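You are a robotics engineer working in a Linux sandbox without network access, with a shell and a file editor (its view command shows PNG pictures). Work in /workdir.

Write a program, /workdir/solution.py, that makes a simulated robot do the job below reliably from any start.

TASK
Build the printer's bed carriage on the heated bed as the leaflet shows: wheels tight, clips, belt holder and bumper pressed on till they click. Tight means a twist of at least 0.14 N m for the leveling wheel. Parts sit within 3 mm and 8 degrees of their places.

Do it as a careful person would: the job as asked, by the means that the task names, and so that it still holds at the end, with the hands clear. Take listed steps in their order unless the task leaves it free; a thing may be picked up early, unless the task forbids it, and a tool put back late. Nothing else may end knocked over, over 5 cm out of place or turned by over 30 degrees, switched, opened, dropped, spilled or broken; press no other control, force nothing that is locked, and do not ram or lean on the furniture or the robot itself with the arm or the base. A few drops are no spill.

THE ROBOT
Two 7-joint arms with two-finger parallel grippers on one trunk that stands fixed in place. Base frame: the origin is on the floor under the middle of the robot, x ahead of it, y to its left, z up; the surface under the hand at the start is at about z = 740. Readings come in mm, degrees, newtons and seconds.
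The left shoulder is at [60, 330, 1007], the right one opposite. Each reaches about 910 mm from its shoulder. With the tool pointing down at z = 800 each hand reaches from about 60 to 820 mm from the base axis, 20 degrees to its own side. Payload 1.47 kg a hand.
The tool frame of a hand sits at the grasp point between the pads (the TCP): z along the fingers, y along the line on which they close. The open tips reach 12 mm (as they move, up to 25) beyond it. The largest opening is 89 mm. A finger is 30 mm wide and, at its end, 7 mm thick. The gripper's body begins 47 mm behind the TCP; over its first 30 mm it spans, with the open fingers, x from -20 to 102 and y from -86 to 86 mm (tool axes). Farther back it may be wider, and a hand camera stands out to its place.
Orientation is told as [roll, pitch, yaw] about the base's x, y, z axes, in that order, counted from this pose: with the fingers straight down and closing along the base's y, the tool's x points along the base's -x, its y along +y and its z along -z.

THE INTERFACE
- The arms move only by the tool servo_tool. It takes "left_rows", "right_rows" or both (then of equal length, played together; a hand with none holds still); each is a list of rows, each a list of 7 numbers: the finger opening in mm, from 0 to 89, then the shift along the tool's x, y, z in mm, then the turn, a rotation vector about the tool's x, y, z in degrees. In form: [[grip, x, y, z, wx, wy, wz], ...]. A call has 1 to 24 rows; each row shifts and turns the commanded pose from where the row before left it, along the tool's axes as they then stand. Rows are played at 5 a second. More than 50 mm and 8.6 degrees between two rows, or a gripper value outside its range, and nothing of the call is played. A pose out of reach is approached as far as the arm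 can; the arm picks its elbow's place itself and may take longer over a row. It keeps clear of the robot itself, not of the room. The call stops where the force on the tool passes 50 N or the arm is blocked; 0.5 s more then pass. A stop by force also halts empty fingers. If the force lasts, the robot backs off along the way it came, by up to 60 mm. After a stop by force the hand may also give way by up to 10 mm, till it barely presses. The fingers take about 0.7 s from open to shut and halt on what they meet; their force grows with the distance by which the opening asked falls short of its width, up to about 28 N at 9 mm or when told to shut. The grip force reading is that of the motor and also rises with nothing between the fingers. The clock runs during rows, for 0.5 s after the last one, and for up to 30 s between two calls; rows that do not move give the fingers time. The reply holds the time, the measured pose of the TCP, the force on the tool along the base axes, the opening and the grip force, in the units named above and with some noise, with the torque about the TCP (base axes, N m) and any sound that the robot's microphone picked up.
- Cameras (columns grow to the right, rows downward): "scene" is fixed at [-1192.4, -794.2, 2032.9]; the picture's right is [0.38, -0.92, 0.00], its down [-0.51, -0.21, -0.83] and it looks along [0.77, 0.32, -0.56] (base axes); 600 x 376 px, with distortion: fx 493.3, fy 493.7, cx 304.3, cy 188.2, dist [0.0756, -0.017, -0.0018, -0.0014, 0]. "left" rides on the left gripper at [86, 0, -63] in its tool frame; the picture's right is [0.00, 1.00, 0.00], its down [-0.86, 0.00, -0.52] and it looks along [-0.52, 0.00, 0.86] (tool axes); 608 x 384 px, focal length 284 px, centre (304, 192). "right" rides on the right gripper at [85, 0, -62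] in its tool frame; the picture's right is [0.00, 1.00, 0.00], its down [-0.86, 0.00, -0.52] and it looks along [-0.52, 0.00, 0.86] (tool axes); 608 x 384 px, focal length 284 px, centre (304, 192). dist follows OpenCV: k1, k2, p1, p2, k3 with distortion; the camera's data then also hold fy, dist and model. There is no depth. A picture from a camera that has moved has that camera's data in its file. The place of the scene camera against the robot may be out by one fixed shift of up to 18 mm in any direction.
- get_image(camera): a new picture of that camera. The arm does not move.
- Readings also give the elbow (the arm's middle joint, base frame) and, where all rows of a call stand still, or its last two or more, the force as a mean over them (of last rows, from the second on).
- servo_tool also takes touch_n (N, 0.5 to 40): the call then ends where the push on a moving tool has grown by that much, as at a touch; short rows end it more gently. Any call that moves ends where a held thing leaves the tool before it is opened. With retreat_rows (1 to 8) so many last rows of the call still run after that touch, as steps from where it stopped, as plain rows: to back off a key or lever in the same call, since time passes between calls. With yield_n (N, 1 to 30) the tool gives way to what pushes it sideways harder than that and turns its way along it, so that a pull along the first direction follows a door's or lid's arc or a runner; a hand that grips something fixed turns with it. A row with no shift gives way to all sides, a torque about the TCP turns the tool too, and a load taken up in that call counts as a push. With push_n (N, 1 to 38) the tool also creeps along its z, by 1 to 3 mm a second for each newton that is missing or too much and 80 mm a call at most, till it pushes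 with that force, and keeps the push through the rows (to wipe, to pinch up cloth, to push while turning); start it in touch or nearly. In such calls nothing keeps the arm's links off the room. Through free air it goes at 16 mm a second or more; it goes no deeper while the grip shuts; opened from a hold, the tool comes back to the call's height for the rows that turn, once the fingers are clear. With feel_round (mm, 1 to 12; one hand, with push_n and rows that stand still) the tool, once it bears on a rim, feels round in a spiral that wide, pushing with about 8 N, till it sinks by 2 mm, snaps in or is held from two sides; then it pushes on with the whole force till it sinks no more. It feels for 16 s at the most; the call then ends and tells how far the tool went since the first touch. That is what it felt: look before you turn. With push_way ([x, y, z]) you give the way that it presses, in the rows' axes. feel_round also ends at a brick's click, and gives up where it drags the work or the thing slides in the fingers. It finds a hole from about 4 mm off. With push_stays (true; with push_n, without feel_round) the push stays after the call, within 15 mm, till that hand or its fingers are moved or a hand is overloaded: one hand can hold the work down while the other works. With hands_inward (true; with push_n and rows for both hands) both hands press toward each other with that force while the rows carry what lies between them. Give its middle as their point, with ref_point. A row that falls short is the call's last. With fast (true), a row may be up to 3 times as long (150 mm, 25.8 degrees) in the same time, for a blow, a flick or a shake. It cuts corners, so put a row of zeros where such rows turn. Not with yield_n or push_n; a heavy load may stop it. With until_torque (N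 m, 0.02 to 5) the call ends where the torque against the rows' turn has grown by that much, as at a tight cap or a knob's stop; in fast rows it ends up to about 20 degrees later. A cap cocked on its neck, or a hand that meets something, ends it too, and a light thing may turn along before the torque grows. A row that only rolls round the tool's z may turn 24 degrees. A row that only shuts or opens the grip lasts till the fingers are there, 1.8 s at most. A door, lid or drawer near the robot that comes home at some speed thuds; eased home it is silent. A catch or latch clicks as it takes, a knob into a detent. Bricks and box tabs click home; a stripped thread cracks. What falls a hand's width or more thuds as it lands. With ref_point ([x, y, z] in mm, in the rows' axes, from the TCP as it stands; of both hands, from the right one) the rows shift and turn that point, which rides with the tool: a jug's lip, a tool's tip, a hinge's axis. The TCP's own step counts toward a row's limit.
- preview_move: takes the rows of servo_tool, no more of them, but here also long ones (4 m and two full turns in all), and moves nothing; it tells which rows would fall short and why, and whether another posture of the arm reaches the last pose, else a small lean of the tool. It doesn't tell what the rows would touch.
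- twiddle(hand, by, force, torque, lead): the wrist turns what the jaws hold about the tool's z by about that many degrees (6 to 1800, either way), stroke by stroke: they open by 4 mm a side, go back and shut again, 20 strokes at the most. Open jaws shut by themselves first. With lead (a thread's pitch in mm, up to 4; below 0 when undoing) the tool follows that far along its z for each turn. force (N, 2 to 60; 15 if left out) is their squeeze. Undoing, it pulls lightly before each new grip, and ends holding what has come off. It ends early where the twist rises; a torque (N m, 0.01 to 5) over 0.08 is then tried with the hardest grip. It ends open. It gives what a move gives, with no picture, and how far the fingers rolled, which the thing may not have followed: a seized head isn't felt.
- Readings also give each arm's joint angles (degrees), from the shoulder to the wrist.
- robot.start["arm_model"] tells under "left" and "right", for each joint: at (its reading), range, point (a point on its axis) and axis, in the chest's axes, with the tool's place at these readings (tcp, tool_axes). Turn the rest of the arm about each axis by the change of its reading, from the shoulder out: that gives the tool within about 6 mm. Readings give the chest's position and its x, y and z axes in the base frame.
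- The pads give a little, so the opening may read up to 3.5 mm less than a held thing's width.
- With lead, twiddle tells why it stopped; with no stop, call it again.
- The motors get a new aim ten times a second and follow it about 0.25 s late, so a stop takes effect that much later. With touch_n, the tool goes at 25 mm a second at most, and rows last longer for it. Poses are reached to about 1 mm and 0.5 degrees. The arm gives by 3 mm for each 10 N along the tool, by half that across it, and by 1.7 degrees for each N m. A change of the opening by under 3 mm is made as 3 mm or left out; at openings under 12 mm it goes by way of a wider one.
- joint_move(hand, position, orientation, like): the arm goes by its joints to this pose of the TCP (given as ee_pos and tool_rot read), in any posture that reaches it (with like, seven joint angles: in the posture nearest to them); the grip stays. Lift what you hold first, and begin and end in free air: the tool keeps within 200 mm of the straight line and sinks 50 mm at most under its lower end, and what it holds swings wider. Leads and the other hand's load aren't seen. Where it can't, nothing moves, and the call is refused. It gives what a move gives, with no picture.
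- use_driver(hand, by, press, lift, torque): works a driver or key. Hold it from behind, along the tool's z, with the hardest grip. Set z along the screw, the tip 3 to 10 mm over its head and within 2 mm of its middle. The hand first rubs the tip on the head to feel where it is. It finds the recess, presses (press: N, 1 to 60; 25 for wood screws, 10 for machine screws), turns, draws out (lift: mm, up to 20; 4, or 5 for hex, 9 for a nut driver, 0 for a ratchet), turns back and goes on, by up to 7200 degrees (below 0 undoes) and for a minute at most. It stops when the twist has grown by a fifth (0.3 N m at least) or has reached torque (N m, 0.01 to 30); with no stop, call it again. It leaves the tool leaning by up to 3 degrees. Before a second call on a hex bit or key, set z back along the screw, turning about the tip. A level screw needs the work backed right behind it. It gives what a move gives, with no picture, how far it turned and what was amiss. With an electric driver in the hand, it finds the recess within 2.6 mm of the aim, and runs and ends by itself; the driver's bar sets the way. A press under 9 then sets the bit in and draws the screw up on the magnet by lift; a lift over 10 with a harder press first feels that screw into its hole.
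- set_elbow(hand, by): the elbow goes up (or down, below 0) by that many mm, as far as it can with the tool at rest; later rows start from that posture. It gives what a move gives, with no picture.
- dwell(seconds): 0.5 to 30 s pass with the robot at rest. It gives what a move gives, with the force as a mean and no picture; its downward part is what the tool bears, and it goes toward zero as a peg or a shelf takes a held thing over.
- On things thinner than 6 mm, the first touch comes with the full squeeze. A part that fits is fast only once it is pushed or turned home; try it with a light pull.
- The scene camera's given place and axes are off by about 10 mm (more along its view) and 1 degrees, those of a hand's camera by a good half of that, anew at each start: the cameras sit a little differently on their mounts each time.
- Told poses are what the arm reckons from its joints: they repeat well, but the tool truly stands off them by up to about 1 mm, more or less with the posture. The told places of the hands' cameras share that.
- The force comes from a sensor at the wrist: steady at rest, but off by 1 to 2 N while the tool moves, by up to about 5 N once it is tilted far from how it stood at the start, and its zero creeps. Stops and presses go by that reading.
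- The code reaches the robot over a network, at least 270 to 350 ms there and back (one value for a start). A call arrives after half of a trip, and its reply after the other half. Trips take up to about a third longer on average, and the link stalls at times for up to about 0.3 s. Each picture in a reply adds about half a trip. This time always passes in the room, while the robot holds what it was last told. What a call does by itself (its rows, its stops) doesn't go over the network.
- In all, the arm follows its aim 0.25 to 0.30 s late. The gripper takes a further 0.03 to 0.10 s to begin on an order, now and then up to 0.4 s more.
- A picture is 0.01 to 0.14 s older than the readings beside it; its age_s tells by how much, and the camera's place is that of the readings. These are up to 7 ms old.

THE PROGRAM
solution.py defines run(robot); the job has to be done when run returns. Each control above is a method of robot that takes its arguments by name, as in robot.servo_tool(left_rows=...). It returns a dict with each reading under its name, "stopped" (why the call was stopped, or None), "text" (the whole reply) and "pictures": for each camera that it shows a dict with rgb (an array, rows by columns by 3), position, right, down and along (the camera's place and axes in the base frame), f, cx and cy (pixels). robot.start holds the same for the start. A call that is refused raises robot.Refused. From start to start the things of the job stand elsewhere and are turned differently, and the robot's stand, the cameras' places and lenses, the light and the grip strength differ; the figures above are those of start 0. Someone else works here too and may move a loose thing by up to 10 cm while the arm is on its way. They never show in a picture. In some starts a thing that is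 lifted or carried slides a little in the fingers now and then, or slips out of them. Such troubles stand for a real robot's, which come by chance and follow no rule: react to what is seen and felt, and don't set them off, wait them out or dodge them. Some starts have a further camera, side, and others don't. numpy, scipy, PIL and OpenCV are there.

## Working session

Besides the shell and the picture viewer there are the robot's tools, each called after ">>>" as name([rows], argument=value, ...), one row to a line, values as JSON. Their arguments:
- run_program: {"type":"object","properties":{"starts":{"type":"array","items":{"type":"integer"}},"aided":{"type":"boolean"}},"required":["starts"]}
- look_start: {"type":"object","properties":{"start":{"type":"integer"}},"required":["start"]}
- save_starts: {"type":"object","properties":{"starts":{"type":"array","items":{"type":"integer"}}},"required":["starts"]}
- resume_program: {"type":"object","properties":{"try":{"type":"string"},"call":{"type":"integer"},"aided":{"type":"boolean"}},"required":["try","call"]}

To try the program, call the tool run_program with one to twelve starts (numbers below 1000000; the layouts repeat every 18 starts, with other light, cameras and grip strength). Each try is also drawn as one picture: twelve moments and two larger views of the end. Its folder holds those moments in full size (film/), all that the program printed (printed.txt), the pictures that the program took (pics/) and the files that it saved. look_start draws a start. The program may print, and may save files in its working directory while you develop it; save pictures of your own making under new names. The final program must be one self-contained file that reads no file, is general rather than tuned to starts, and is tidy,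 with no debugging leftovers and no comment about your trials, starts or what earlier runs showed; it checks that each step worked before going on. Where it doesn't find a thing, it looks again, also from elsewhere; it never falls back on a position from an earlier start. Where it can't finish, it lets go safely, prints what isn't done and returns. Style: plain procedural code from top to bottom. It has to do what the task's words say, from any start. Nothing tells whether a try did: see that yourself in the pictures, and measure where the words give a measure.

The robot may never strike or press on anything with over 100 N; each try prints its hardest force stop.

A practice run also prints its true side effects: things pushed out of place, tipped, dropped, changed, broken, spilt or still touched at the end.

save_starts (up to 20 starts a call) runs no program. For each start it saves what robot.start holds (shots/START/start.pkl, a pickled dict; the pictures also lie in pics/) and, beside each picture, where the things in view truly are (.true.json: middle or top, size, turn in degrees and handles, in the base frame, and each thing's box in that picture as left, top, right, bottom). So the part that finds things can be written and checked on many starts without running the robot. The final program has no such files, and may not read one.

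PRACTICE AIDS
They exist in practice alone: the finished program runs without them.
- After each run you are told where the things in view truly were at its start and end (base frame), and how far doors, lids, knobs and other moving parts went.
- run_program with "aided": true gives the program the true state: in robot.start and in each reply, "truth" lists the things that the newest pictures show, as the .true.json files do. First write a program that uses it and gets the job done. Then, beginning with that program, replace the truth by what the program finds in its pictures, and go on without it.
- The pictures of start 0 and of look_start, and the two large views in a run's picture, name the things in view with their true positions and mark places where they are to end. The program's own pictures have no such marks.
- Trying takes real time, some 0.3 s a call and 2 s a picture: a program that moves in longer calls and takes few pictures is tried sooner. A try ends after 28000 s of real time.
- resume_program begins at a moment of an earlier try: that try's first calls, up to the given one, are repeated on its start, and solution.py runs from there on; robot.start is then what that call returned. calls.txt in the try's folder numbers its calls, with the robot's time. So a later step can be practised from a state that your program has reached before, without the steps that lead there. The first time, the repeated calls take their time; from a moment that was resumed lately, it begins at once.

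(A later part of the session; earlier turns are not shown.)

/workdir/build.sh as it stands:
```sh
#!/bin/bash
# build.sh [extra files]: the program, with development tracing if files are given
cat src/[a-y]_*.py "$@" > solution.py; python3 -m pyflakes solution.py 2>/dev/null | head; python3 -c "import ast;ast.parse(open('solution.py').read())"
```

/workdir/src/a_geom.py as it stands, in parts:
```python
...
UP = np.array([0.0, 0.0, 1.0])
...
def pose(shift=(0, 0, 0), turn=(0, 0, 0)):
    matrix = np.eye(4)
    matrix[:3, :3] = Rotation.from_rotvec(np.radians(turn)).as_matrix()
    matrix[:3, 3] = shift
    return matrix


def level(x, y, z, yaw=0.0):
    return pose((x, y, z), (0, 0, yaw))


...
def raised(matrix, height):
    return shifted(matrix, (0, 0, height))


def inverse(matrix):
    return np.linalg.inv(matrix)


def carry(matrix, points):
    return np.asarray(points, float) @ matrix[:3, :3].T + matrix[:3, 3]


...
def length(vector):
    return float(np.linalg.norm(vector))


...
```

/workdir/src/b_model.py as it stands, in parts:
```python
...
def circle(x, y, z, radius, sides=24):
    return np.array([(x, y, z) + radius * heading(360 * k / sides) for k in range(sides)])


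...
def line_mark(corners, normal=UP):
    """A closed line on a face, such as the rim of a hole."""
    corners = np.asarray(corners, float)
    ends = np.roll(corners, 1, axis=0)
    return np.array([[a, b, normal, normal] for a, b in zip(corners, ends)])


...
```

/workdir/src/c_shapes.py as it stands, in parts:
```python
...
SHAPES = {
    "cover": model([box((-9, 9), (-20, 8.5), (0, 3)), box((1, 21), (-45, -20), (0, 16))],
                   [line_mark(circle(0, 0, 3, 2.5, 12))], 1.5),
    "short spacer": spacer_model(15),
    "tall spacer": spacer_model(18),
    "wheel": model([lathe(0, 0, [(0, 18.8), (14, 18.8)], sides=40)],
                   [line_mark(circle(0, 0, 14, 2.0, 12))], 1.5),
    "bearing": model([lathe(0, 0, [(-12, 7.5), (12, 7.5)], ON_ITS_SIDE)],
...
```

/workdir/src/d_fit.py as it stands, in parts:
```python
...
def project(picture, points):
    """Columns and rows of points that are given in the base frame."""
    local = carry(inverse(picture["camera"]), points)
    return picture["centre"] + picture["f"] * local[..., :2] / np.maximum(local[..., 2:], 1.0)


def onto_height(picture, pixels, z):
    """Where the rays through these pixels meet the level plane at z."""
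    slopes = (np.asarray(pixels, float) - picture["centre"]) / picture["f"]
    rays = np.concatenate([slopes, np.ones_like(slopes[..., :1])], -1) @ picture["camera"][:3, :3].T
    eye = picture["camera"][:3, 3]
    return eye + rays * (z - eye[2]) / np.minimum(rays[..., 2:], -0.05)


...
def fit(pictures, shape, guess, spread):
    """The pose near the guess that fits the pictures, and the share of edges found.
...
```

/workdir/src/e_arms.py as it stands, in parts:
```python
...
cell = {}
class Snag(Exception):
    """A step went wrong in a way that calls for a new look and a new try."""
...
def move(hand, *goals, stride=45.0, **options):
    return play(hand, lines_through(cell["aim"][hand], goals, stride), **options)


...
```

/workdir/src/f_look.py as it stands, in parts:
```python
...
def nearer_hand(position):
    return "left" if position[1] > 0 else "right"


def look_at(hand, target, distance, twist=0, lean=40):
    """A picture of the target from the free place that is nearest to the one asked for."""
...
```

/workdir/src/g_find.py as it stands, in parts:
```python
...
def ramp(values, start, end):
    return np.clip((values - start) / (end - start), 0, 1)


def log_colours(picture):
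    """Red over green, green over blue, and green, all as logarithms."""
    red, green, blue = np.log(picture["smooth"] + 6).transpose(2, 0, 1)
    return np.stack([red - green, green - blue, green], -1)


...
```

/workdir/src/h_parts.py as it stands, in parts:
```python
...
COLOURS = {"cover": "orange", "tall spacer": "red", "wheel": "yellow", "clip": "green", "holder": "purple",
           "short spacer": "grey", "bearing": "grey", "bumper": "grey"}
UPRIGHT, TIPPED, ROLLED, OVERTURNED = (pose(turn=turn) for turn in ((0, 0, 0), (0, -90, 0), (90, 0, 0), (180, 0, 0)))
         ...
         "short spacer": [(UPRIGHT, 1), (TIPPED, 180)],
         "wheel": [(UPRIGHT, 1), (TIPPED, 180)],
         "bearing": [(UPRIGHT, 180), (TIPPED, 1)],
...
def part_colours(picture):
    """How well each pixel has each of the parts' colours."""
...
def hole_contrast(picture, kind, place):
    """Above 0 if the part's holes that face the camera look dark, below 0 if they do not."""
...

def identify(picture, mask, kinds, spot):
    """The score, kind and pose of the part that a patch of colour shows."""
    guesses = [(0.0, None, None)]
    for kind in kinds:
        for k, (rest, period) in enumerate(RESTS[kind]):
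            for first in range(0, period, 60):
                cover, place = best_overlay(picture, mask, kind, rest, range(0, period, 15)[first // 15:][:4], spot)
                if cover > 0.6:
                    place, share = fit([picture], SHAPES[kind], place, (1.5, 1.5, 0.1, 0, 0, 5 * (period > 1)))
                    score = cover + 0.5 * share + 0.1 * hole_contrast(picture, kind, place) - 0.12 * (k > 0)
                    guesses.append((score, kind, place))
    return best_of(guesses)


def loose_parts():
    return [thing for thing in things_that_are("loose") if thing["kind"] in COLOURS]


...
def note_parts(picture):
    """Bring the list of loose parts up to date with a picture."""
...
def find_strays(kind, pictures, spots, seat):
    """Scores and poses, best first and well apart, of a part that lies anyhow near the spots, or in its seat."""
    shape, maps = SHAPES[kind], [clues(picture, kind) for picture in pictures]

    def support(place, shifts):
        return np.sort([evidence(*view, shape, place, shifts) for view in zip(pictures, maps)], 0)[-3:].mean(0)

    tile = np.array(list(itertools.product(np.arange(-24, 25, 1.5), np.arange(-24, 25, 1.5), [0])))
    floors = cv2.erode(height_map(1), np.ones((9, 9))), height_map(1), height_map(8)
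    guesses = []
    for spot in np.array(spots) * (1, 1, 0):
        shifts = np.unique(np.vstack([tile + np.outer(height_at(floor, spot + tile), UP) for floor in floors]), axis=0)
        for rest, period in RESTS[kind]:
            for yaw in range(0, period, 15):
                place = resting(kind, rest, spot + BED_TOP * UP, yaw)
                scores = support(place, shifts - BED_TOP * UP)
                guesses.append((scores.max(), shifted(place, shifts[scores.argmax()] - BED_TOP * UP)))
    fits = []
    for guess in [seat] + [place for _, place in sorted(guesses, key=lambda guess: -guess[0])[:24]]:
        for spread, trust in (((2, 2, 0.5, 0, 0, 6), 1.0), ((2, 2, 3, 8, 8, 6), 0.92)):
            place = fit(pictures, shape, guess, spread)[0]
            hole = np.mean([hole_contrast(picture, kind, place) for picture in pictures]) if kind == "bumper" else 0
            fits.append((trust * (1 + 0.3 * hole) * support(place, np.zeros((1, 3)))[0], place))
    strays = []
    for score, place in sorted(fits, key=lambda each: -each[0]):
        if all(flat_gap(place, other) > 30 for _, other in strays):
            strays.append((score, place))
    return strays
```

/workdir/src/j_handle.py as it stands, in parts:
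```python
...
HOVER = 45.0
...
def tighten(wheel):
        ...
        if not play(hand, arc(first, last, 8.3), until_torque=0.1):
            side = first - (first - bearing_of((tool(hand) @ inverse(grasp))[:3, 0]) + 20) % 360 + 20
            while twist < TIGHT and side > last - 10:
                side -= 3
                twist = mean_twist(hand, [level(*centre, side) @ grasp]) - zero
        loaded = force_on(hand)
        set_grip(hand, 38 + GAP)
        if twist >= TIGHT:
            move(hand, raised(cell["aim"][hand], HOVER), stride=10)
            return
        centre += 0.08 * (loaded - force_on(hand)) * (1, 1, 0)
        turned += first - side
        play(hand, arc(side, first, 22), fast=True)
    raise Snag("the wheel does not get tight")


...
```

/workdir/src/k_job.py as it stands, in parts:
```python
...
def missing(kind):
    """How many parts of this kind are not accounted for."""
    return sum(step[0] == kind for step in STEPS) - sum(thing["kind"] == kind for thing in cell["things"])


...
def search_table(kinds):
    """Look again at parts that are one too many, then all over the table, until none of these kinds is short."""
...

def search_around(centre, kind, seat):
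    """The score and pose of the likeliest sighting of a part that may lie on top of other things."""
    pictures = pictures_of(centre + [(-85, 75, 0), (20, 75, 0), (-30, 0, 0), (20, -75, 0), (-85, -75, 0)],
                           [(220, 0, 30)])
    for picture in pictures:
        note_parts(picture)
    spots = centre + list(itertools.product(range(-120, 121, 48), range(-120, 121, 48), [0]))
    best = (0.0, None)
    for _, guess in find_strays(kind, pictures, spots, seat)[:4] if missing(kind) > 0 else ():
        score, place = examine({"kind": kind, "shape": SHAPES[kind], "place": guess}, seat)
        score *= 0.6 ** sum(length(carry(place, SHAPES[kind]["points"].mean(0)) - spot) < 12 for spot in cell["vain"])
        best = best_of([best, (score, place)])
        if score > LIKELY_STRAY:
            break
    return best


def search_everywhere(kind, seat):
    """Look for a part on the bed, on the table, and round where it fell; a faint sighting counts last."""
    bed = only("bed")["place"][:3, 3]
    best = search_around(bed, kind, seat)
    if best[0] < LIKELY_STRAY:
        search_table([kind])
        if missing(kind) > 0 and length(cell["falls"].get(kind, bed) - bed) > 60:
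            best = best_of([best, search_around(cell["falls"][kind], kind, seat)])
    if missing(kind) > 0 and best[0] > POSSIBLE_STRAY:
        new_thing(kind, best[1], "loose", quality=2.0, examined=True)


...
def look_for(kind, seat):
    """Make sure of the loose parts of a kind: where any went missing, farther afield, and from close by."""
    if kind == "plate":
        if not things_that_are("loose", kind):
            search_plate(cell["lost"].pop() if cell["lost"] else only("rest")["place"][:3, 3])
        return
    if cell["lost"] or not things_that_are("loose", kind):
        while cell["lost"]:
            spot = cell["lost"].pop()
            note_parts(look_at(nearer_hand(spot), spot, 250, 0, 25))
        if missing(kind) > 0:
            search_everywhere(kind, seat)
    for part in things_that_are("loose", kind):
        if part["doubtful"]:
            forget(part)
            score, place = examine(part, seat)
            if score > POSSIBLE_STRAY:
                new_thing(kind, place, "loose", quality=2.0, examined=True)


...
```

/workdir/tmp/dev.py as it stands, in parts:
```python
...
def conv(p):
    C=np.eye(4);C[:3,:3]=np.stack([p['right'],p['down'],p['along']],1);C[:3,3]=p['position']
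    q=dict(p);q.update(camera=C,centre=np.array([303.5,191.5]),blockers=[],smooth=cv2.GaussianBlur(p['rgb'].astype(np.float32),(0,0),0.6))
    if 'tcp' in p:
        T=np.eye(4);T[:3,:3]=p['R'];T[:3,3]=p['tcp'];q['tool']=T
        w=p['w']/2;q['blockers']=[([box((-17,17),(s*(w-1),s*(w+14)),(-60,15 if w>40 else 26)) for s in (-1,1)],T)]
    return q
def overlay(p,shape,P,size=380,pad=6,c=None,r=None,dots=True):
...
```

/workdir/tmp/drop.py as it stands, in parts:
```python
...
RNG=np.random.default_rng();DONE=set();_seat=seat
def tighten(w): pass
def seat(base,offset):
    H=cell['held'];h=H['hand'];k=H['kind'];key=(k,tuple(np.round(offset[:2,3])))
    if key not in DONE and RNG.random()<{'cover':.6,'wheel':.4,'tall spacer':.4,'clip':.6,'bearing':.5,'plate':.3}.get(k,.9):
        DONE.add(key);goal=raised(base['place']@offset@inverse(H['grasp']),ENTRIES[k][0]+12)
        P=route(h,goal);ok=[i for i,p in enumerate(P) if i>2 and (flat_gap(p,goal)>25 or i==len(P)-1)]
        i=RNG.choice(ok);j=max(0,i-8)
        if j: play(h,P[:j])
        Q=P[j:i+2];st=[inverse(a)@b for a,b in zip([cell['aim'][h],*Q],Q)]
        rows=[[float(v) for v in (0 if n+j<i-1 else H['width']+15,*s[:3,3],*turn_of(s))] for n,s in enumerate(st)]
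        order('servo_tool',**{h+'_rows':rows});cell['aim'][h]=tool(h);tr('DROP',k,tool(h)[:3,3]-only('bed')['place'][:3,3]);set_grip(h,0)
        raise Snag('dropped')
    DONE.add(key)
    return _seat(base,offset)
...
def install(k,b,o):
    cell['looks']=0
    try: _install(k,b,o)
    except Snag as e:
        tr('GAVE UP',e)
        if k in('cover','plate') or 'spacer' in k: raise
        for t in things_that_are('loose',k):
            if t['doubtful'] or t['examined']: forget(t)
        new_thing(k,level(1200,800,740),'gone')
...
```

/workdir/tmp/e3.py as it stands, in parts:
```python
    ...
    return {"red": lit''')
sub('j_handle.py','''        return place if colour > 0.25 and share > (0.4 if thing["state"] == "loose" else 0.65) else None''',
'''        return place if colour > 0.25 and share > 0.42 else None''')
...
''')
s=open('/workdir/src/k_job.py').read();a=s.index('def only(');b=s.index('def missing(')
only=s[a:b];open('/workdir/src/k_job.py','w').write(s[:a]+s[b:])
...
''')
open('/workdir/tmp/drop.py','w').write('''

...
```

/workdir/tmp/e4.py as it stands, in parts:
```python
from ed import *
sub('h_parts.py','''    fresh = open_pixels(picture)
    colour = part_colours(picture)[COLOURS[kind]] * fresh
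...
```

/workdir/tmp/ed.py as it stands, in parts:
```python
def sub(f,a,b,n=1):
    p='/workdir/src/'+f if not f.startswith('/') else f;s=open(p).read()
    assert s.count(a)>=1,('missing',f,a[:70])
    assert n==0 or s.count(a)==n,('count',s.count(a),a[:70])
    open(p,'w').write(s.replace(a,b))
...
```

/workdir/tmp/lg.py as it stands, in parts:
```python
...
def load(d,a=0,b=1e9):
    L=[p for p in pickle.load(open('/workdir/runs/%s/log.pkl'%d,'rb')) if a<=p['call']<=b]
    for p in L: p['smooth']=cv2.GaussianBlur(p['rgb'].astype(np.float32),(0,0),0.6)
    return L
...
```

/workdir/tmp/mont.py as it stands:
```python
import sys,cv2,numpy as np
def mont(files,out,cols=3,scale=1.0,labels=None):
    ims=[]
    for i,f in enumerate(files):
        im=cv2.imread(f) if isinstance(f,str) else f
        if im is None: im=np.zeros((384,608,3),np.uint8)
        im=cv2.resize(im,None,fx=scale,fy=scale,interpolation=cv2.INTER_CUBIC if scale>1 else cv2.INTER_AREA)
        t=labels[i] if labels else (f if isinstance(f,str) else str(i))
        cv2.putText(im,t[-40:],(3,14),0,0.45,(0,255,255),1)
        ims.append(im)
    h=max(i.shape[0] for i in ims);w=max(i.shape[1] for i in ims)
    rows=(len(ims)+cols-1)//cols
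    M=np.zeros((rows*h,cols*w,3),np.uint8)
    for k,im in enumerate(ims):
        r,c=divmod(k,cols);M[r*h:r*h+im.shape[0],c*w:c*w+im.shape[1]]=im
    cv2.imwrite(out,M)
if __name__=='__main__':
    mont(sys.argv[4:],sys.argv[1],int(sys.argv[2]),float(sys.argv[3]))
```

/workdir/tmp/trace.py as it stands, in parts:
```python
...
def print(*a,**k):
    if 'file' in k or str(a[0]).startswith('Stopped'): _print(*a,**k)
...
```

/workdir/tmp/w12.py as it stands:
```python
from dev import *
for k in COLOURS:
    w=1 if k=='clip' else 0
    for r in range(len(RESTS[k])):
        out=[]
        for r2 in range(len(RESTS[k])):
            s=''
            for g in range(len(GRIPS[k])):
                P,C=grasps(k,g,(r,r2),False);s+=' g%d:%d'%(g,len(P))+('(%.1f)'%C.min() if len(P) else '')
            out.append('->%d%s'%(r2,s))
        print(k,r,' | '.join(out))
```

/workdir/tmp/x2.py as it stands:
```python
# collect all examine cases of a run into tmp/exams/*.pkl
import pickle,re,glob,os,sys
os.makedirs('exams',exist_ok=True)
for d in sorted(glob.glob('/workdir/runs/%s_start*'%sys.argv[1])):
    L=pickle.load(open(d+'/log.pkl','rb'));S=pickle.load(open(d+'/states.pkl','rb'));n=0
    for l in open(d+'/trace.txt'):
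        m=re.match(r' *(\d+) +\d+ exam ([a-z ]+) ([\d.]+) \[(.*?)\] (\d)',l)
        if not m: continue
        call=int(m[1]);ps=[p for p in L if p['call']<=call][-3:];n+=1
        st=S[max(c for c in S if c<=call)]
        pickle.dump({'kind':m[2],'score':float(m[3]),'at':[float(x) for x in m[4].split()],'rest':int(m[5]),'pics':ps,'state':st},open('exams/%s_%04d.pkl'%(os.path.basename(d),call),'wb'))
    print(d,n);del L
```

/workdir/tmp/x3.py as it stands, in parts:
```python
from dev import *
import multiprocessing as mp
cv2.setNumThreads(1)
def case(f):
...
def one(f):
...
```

View /workdir/tmp/a.png

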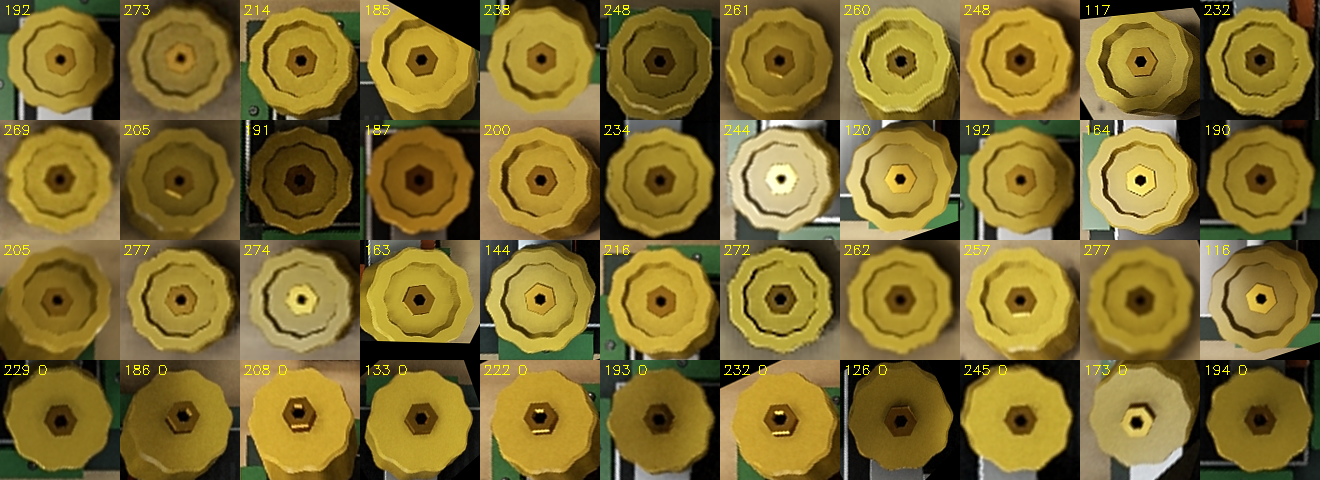

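```bash
cd /workdir/tmp; cat > x16.py <<'E'
from dev import *
W=pickle.load(open('wheels.pkl','rb'))
for w in W: w['smooth']=cv2.GaussianBlur(w['rgb'].astype(np.float32),(0,0),0.6)
rng=np.random.default_rng(0)
def cue(p,P,rs,pc,mode):
    g=np.array([circle(0,0,14,r,36) for r in rs]);l=cv2.remap(log_colours(p)[...,2],project(p,carry(P,g)).astype('f4'),None,cv2.INTER_LINEAR)
    if mode==0: d=np.ptp(l,axis=0)
    elif mode==1: d=np.minimum(np.maximum.accumulate(l,0),np.maximum.accumulate(l[::-1],0)[::-1])-l;d=d.max(0)
    else: d=np.abs(l[:-4]+l[4:]-2*l[2:-2]).max(0)
    return np.percentile(d,pc)
o=np.array([w['over'] for w in W])>0;near=np.array([w['dist'] for w in W])<210
for mode in (0,1,2):
  for rs in (np.arange(9,15.6,.5),np.arange(9,14.6,.5)):
    for pc in (50,70):
        c=np.array([cue(w,w['P']@pose(rng.normal(0,.4,3)),rs,pc,mode) for w in W])
        print(mode,rs[-1],pc,'up',np.percentile(c[~o],[0,1,5,50]).round(3).tolist(),'near',c[~o&near].min().round(3),'over',np.percentile(c[o],[50,95,100]).round(3).tolist(),'near',c[o&near].max().round(3))
E
python3 x16.py | sed 's/0000[0-9]*//g; s/9999[0-9]*//g'
```

```text
0 15.5 50 up [0.083, 0.117, 0.161, 0.322] near 0.143 over [0.044, 0.092, 0.128] near 0.128
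0 15.5 70 up [0.188, 0.196, 0.263, 0.519] near 0.191 over [0.059, 0.114, 0.147] near 0.147
0 14.5 50 up [0.072, 0.112, 0.148, 0.302] near 0.124 over [0.043, 0.084, 0.128] near 0.128
0 14.5 70 up [0.151, 0.183, 0.229, 0.478] near 0.228 over [0.055, 0.106, 0.136] near 0.136
1 15.5 50 up [0.054, 0.082, 0.109, 0.252] near 0.054 over [0.004, 0.01, 0.016] near 0.016
1 15.5 70 up [0.111, 0.145, 0.196, 0.419] near 0.136 over [0.007, 0.014, 0.026] near 0.026
1 14.5 50 up [0.026, 0.041, 0.065, 0.182] near 0.046 over [0.003, 0.01, 0.015] near 0.015
1 14.5 70 up [0.081, 0.092, 0.123, 0.336] near 0.086 over [0.006, 0.012, 0.018] near 0.018
2 15.5 50 up [0.055, 0.076, 0.105, 0.33] near 0.085 over [0.024, 0.032, 0.053] near 0.053
2 15.5 70 up [0.107, 0.136, 0.187, 0.527] near 0.14 over [0.029, 0.042, 0.069] near 0.069
2 14.5 50 up [0.053, 0.065, 0.104, 0.301] near 0.074 over [0.023, 0.032, 0.059] near 0.059
2 14.5 70 up [0.115, 0.13, 0.175, 0.516] near 0.176 over [0.026, 0.037, 0.055] near 0.055
```

```bash
cd /workdir/tmp; python3 - <<'E'
from ed import *
sub('h_parts.py','''         "wheel": [(UPRIGHT, 1), (TIPPED, 180)],''','''         "wheel": [(UPRIGHT, 1), (TIPPED, 360), (OVERTURNED, 1)],''')
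sub('c_shapes.py','''[line_mark(circle(0, 0, 14, 2.0, 12))], 1.5),''','''[line_mark(circle(0, 0, 14, 2.0, 12)), line_mark(circle(0, 0, 0, 2.0, 12), -UP)], 1.5),''')
sub('h_parts.py','''def identify(''','''def groove_contrast(picture, place):
    """Above 0 if the picture bears out that only the top of a wheel is dished, below 0 if it tells against that."""
    eye = carry(inverse(place), picture["camera"][:3, 3]) - 7 * UP
    side = np.sign(eye[2]) * (abs(eye[2]) > 0.3 * length(eye))
    rings = carry(place, [circle(0, 0, 7 + 7 * side, radius, 36) for radius in np.arange(9, 15.6, 0.5)])
    light = cv2.remap(log_colours(picture)[..., 2], np.float32(project(picture, rings)), None, cv2.INTER_LINEAR)
    banks = np.minimum(np.maximum.accumulate(light), np.maximum.accumulate(light[::-1])[::-1])
    return side * (2 * ramp(np.percentile((banks - light).max(0), 70), 0.02, 0.11) - 1)


def way_up(pictures, kind, place):
    """How well the pictures bear out a pose of a part that has the same outline when it is turned over."""
    if kind == "wheel":
        return np.mean([groove_contrast(picture, place) for picture in pictures])
    return np.mean([hole_contrast(picture, kind, place) for picture in pictures]) if kind == "bumper" else 0.0


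def identify(''')
sub('h_parts.py','''            hole = np.mean([hole_contrast(picture, kind, place) for picture in pictures]) if kind == "bumper" else 0
            fits.append((trust * (1 + 0.3 * hole) * support(place, np.zeros((1, 3)))[0], place))''','''            score = support(place, np.zeros((1, 3)))[0] * (1 + 0.3 * way_up(pictures, kind, place))
            fits.append((trust * score, place))''')
sub('j_handle.py','''    raise Snag("the wheel does not get tight")''','''    move(hand, raised(cell["aim"][hand], HOVER), stride=10)
    wheel.update(state="loose", doubtful=True)
    raise Snag("the wheel does not get tight")''')
sub('k_job.py','''            note_parts(look_at(nearer_hand(spot), spot, 250, 0, 25))
''','''            note_parts(look_at(nearer_hand(spot), spot, 250, 0, 25))
        claim_spare(kind)
''')
sub('k_job.py','''        search_table([kind])
        if missing''','''        search_table([kind])
        claim_spare(kind)
        if missing''')
sub('k_job.py','''def search_around(''','''def claim_spare(kind):
    """Take a doubtful part that is one too many for the missing one of the same colour."""
    for part in loose_parts():
        if part["doubtful"] and missing(part["kind"]) < 0 < missing(kind) and COLOURS[part["kind"]] == COLOURS[kind]:
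            part.update(kind=kind, shape=SHAPES[kind])


def search_around(''')
E
python3 x2.py 032 >/dev/null; python3 x3.py wheel; cat > x17.py <<'E'
from dev import *
import json
# the three close views of the overturned wheel in run 034
S=pickle.load(open('/workdir/runs/033_start17/states.pkl','rb'));st=pickle.loads(S[min(S)]);cell.update(st);cell['things']=[dict(t,shape=SHAPES[t['kind']]) for t in st['things'] if t['kind'] not in COLOURS];cell['held']=None
for n in ('305','320','324','326','329','342'):
    j=json.load(open('/workdir/runs/034_start71/pics/%s_right.json'%n));rgb=cv2.imread('/workdir/runs/034_start71/pics/%s_right.png'%n)[:,:,::-1].copy()
    p=conv(dict(j,rgb=rgb));p['hand']='right';p['blockers']=[([],np.eye(4))];m=part_colours(p)['yellow']
    k,_,b,c=cv2.connectedComponentsWithStats((m>.5).astype('u1'));i=1+np.argmax(b[1:,4]);z=781 if n=='342' else 747
    P=level(*onto_height(p,c[i],z)[:2],z-7);P,sh=fit([p],SHAPES['wheel'],P,(3,3,3,0,0,0));print(n,round(sh,2),groove_contrast(p,P),groove_contrast(p,P@pose((0,0,14),(180,0,0))))
E
python3 x17.py; python3 w12.py | grep wheel
```

```text
033_start0_0423 wheel old 0.56 r1 new 0.63 r1 d0.8 t80
033_start0_0511 wheel old 0.37 r1 new 0.41 r1 d3.3 t48
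033_start0_0519 wheel old 0.36 r1 new 0.45 r1 d2.2 t48
033_start0_0652 wheel old 0.62 r0 new 0.80 r2 d1.0 t180
033_start9_0342 wheel old 0.53 r0 new 0.69 r0 d1.1 t0
033_start9_0383 wheel old 0.55 r0 new 0.70 r0 d1.0 t0
305 0.39 -0.9941936135292053 0.9941936135292053
320 0.49 -1.0 1.0
324 0.5 -1.0 1.0
326 0.49 -1.0 1.0
329 0.44 -1.0 1.0
342 0.45 -1.0 1.0
wheel 0 ->0 g0:62(0.0) | ->1 g0:18(2.0) | ->2 g0:0
wheel 1 ->0 g0:50(2.0) | ->1 g0:126(0.0) | ->2 g0:50(2.0)
wheel 2 ->0 g0:0 | ->1 g0:18(2.0) | ->2 g0:62(0.0)
```

```bash
cd /workdir/tmp; cat >> x17.py <<'E'
    if n=='305':
        print(b[1:][b[1:,4]>50],P[:3,3]);ims=[overlay(p,SHAPES['wheel'],P,300,20)]
        for xy in ((667,-453),(775,-227)):
            P2,sh=fit([p],SHAPES['wheel'],level(*xy,740),(6,6,4,0,0,0));print(xy,P2[:3,3],sh,groove_contrast(p,P2))
            if sh>.3: ims.append(overlay(p,SHAPES['wheel'],P2,300,20))
        mont(ims,'a.png',3)
E
python3 x17.py | head -8
```

```text
305 0.39 -0.9941936135292053 0.9941936135292053
[[261 176  75  49 951]
 [281 209  45  33 140]
 [425 330  28  32 466]] [ 674.19 -452.46  740.67]
(667, -453) [ 664.74 -447.2   741.84] 0.5273972602739726 1.0
(775, -227) [ 775. -227.  740.] 0.0 -1.0
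320 0.49 -1.0 1.0
324 0.5 -1.0 1.0
```

View /workdir/tmp/a.png

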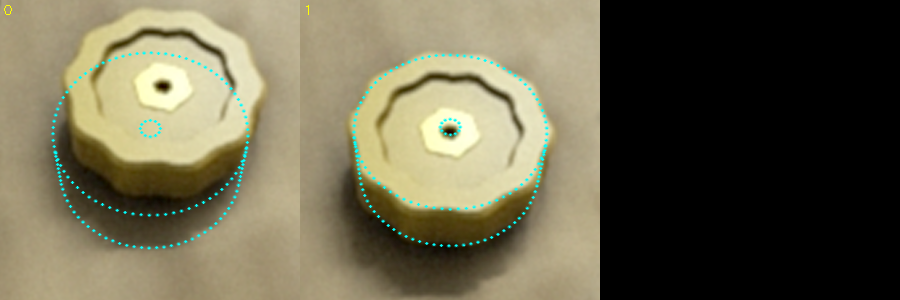

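```bash
cd /workdir/tmp; cat > x18.py <<'E'
from dev import *
import os,collections
ims=[];lab=[]
for d in sorted(glob.glob('/workdir/runs/03[0-3]_start*')):
    L=pickle.load(open(d+'/log.pkl','rb'));c=collections.Counter();best={}
    for p in L:
        for t in p['truth'] or []:
            if 'centre' in t and t.get('tilt',0)>150 and 'clip' not in t['name']:
                c[t['name']]+=1
                u=project(p,np.array(t['centre']));dist=length(p['camera'][:3,3]-t['centre'])
                if 'spacer' in t['name'] and 30<u[0]<578 and 30<u[1]<354 and t['centre'][2]<755 and dist<best.get(t['name'],(999,))[0]: best[t['name']]=(dist,p,t)
    for n,(dist,p,t) in best.items(): ims.append(overlay(p,SHAPES[n],level(*t['centre'][:2],740),200,15,dots=False));lab.append(d[-8:])
    if c: print(os.path.basename(d),dict(c))
    del L
print(len(ims))
if ims: mont(ims,'a.png',6,1.0,lab)
E
python3 x18.py
```

```text
030_start15 {'tall spacer': 236}
030_start4 {'leveling wheel': 188}
030_start8 {'tall spacer': 114}
032_start1 {'linear bearing': 147}
032_start10 {'linear bearing': 214}
032_start12 {'linear bearing': 217}
032_start13 {'terminal cover': 93}
033_start0 {'leveling wheel': 479}
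033_start13 {'terminal cover': 142}
033_start17 {'terminal cover': 69}
033_start7 {'terminal cover': 142}
2
```

View /workdir/tmp/a.png

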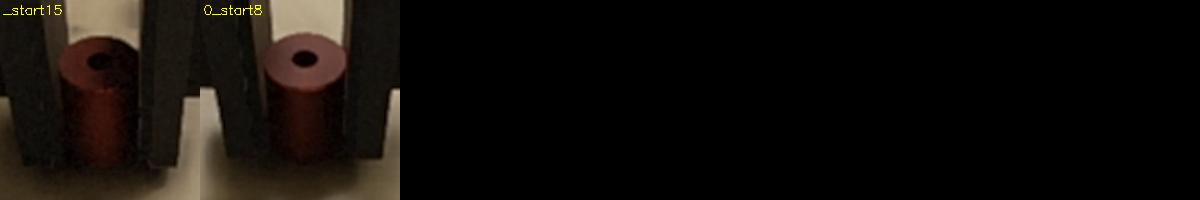

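```bash
cd /workdir; python3 - <<'E'
s=open('tmp/drop.py').read()
s=s.replace("def tighten(w): pass","_tighten=tighten\ndef tighten(w):\n    if cell.get('dropped'): _tighten(w)")
s=s.replace("{'cover':.6,'wheel':.4,'tall spacer':.4,'clip':.6,'bearing':.5,'plate':.3}.get(k,.9)","{'cover':.9,'wheel':.6,'tall spacer':.2,'clip':.3,'bearing':.3,'plate':.2,'short spacer':.5}.get(k,.7)")
s=s.replace("        raise Snag('dropped')","        cell['dropped']=True;raise Snag('dropped')").replace("    cell['looks']=0\n","    cell['looks']=0;cell['dropped']=False\n")
open('tmp/drop.py','w').write(s)
E
./build.sh tmp/drop.py tmp/trace.py; awk 'length>120{print FILENAME":"FNR": "length}' src/*.py; grep -c "cell\['dropped'\]" solution.py
```

```text
2
```

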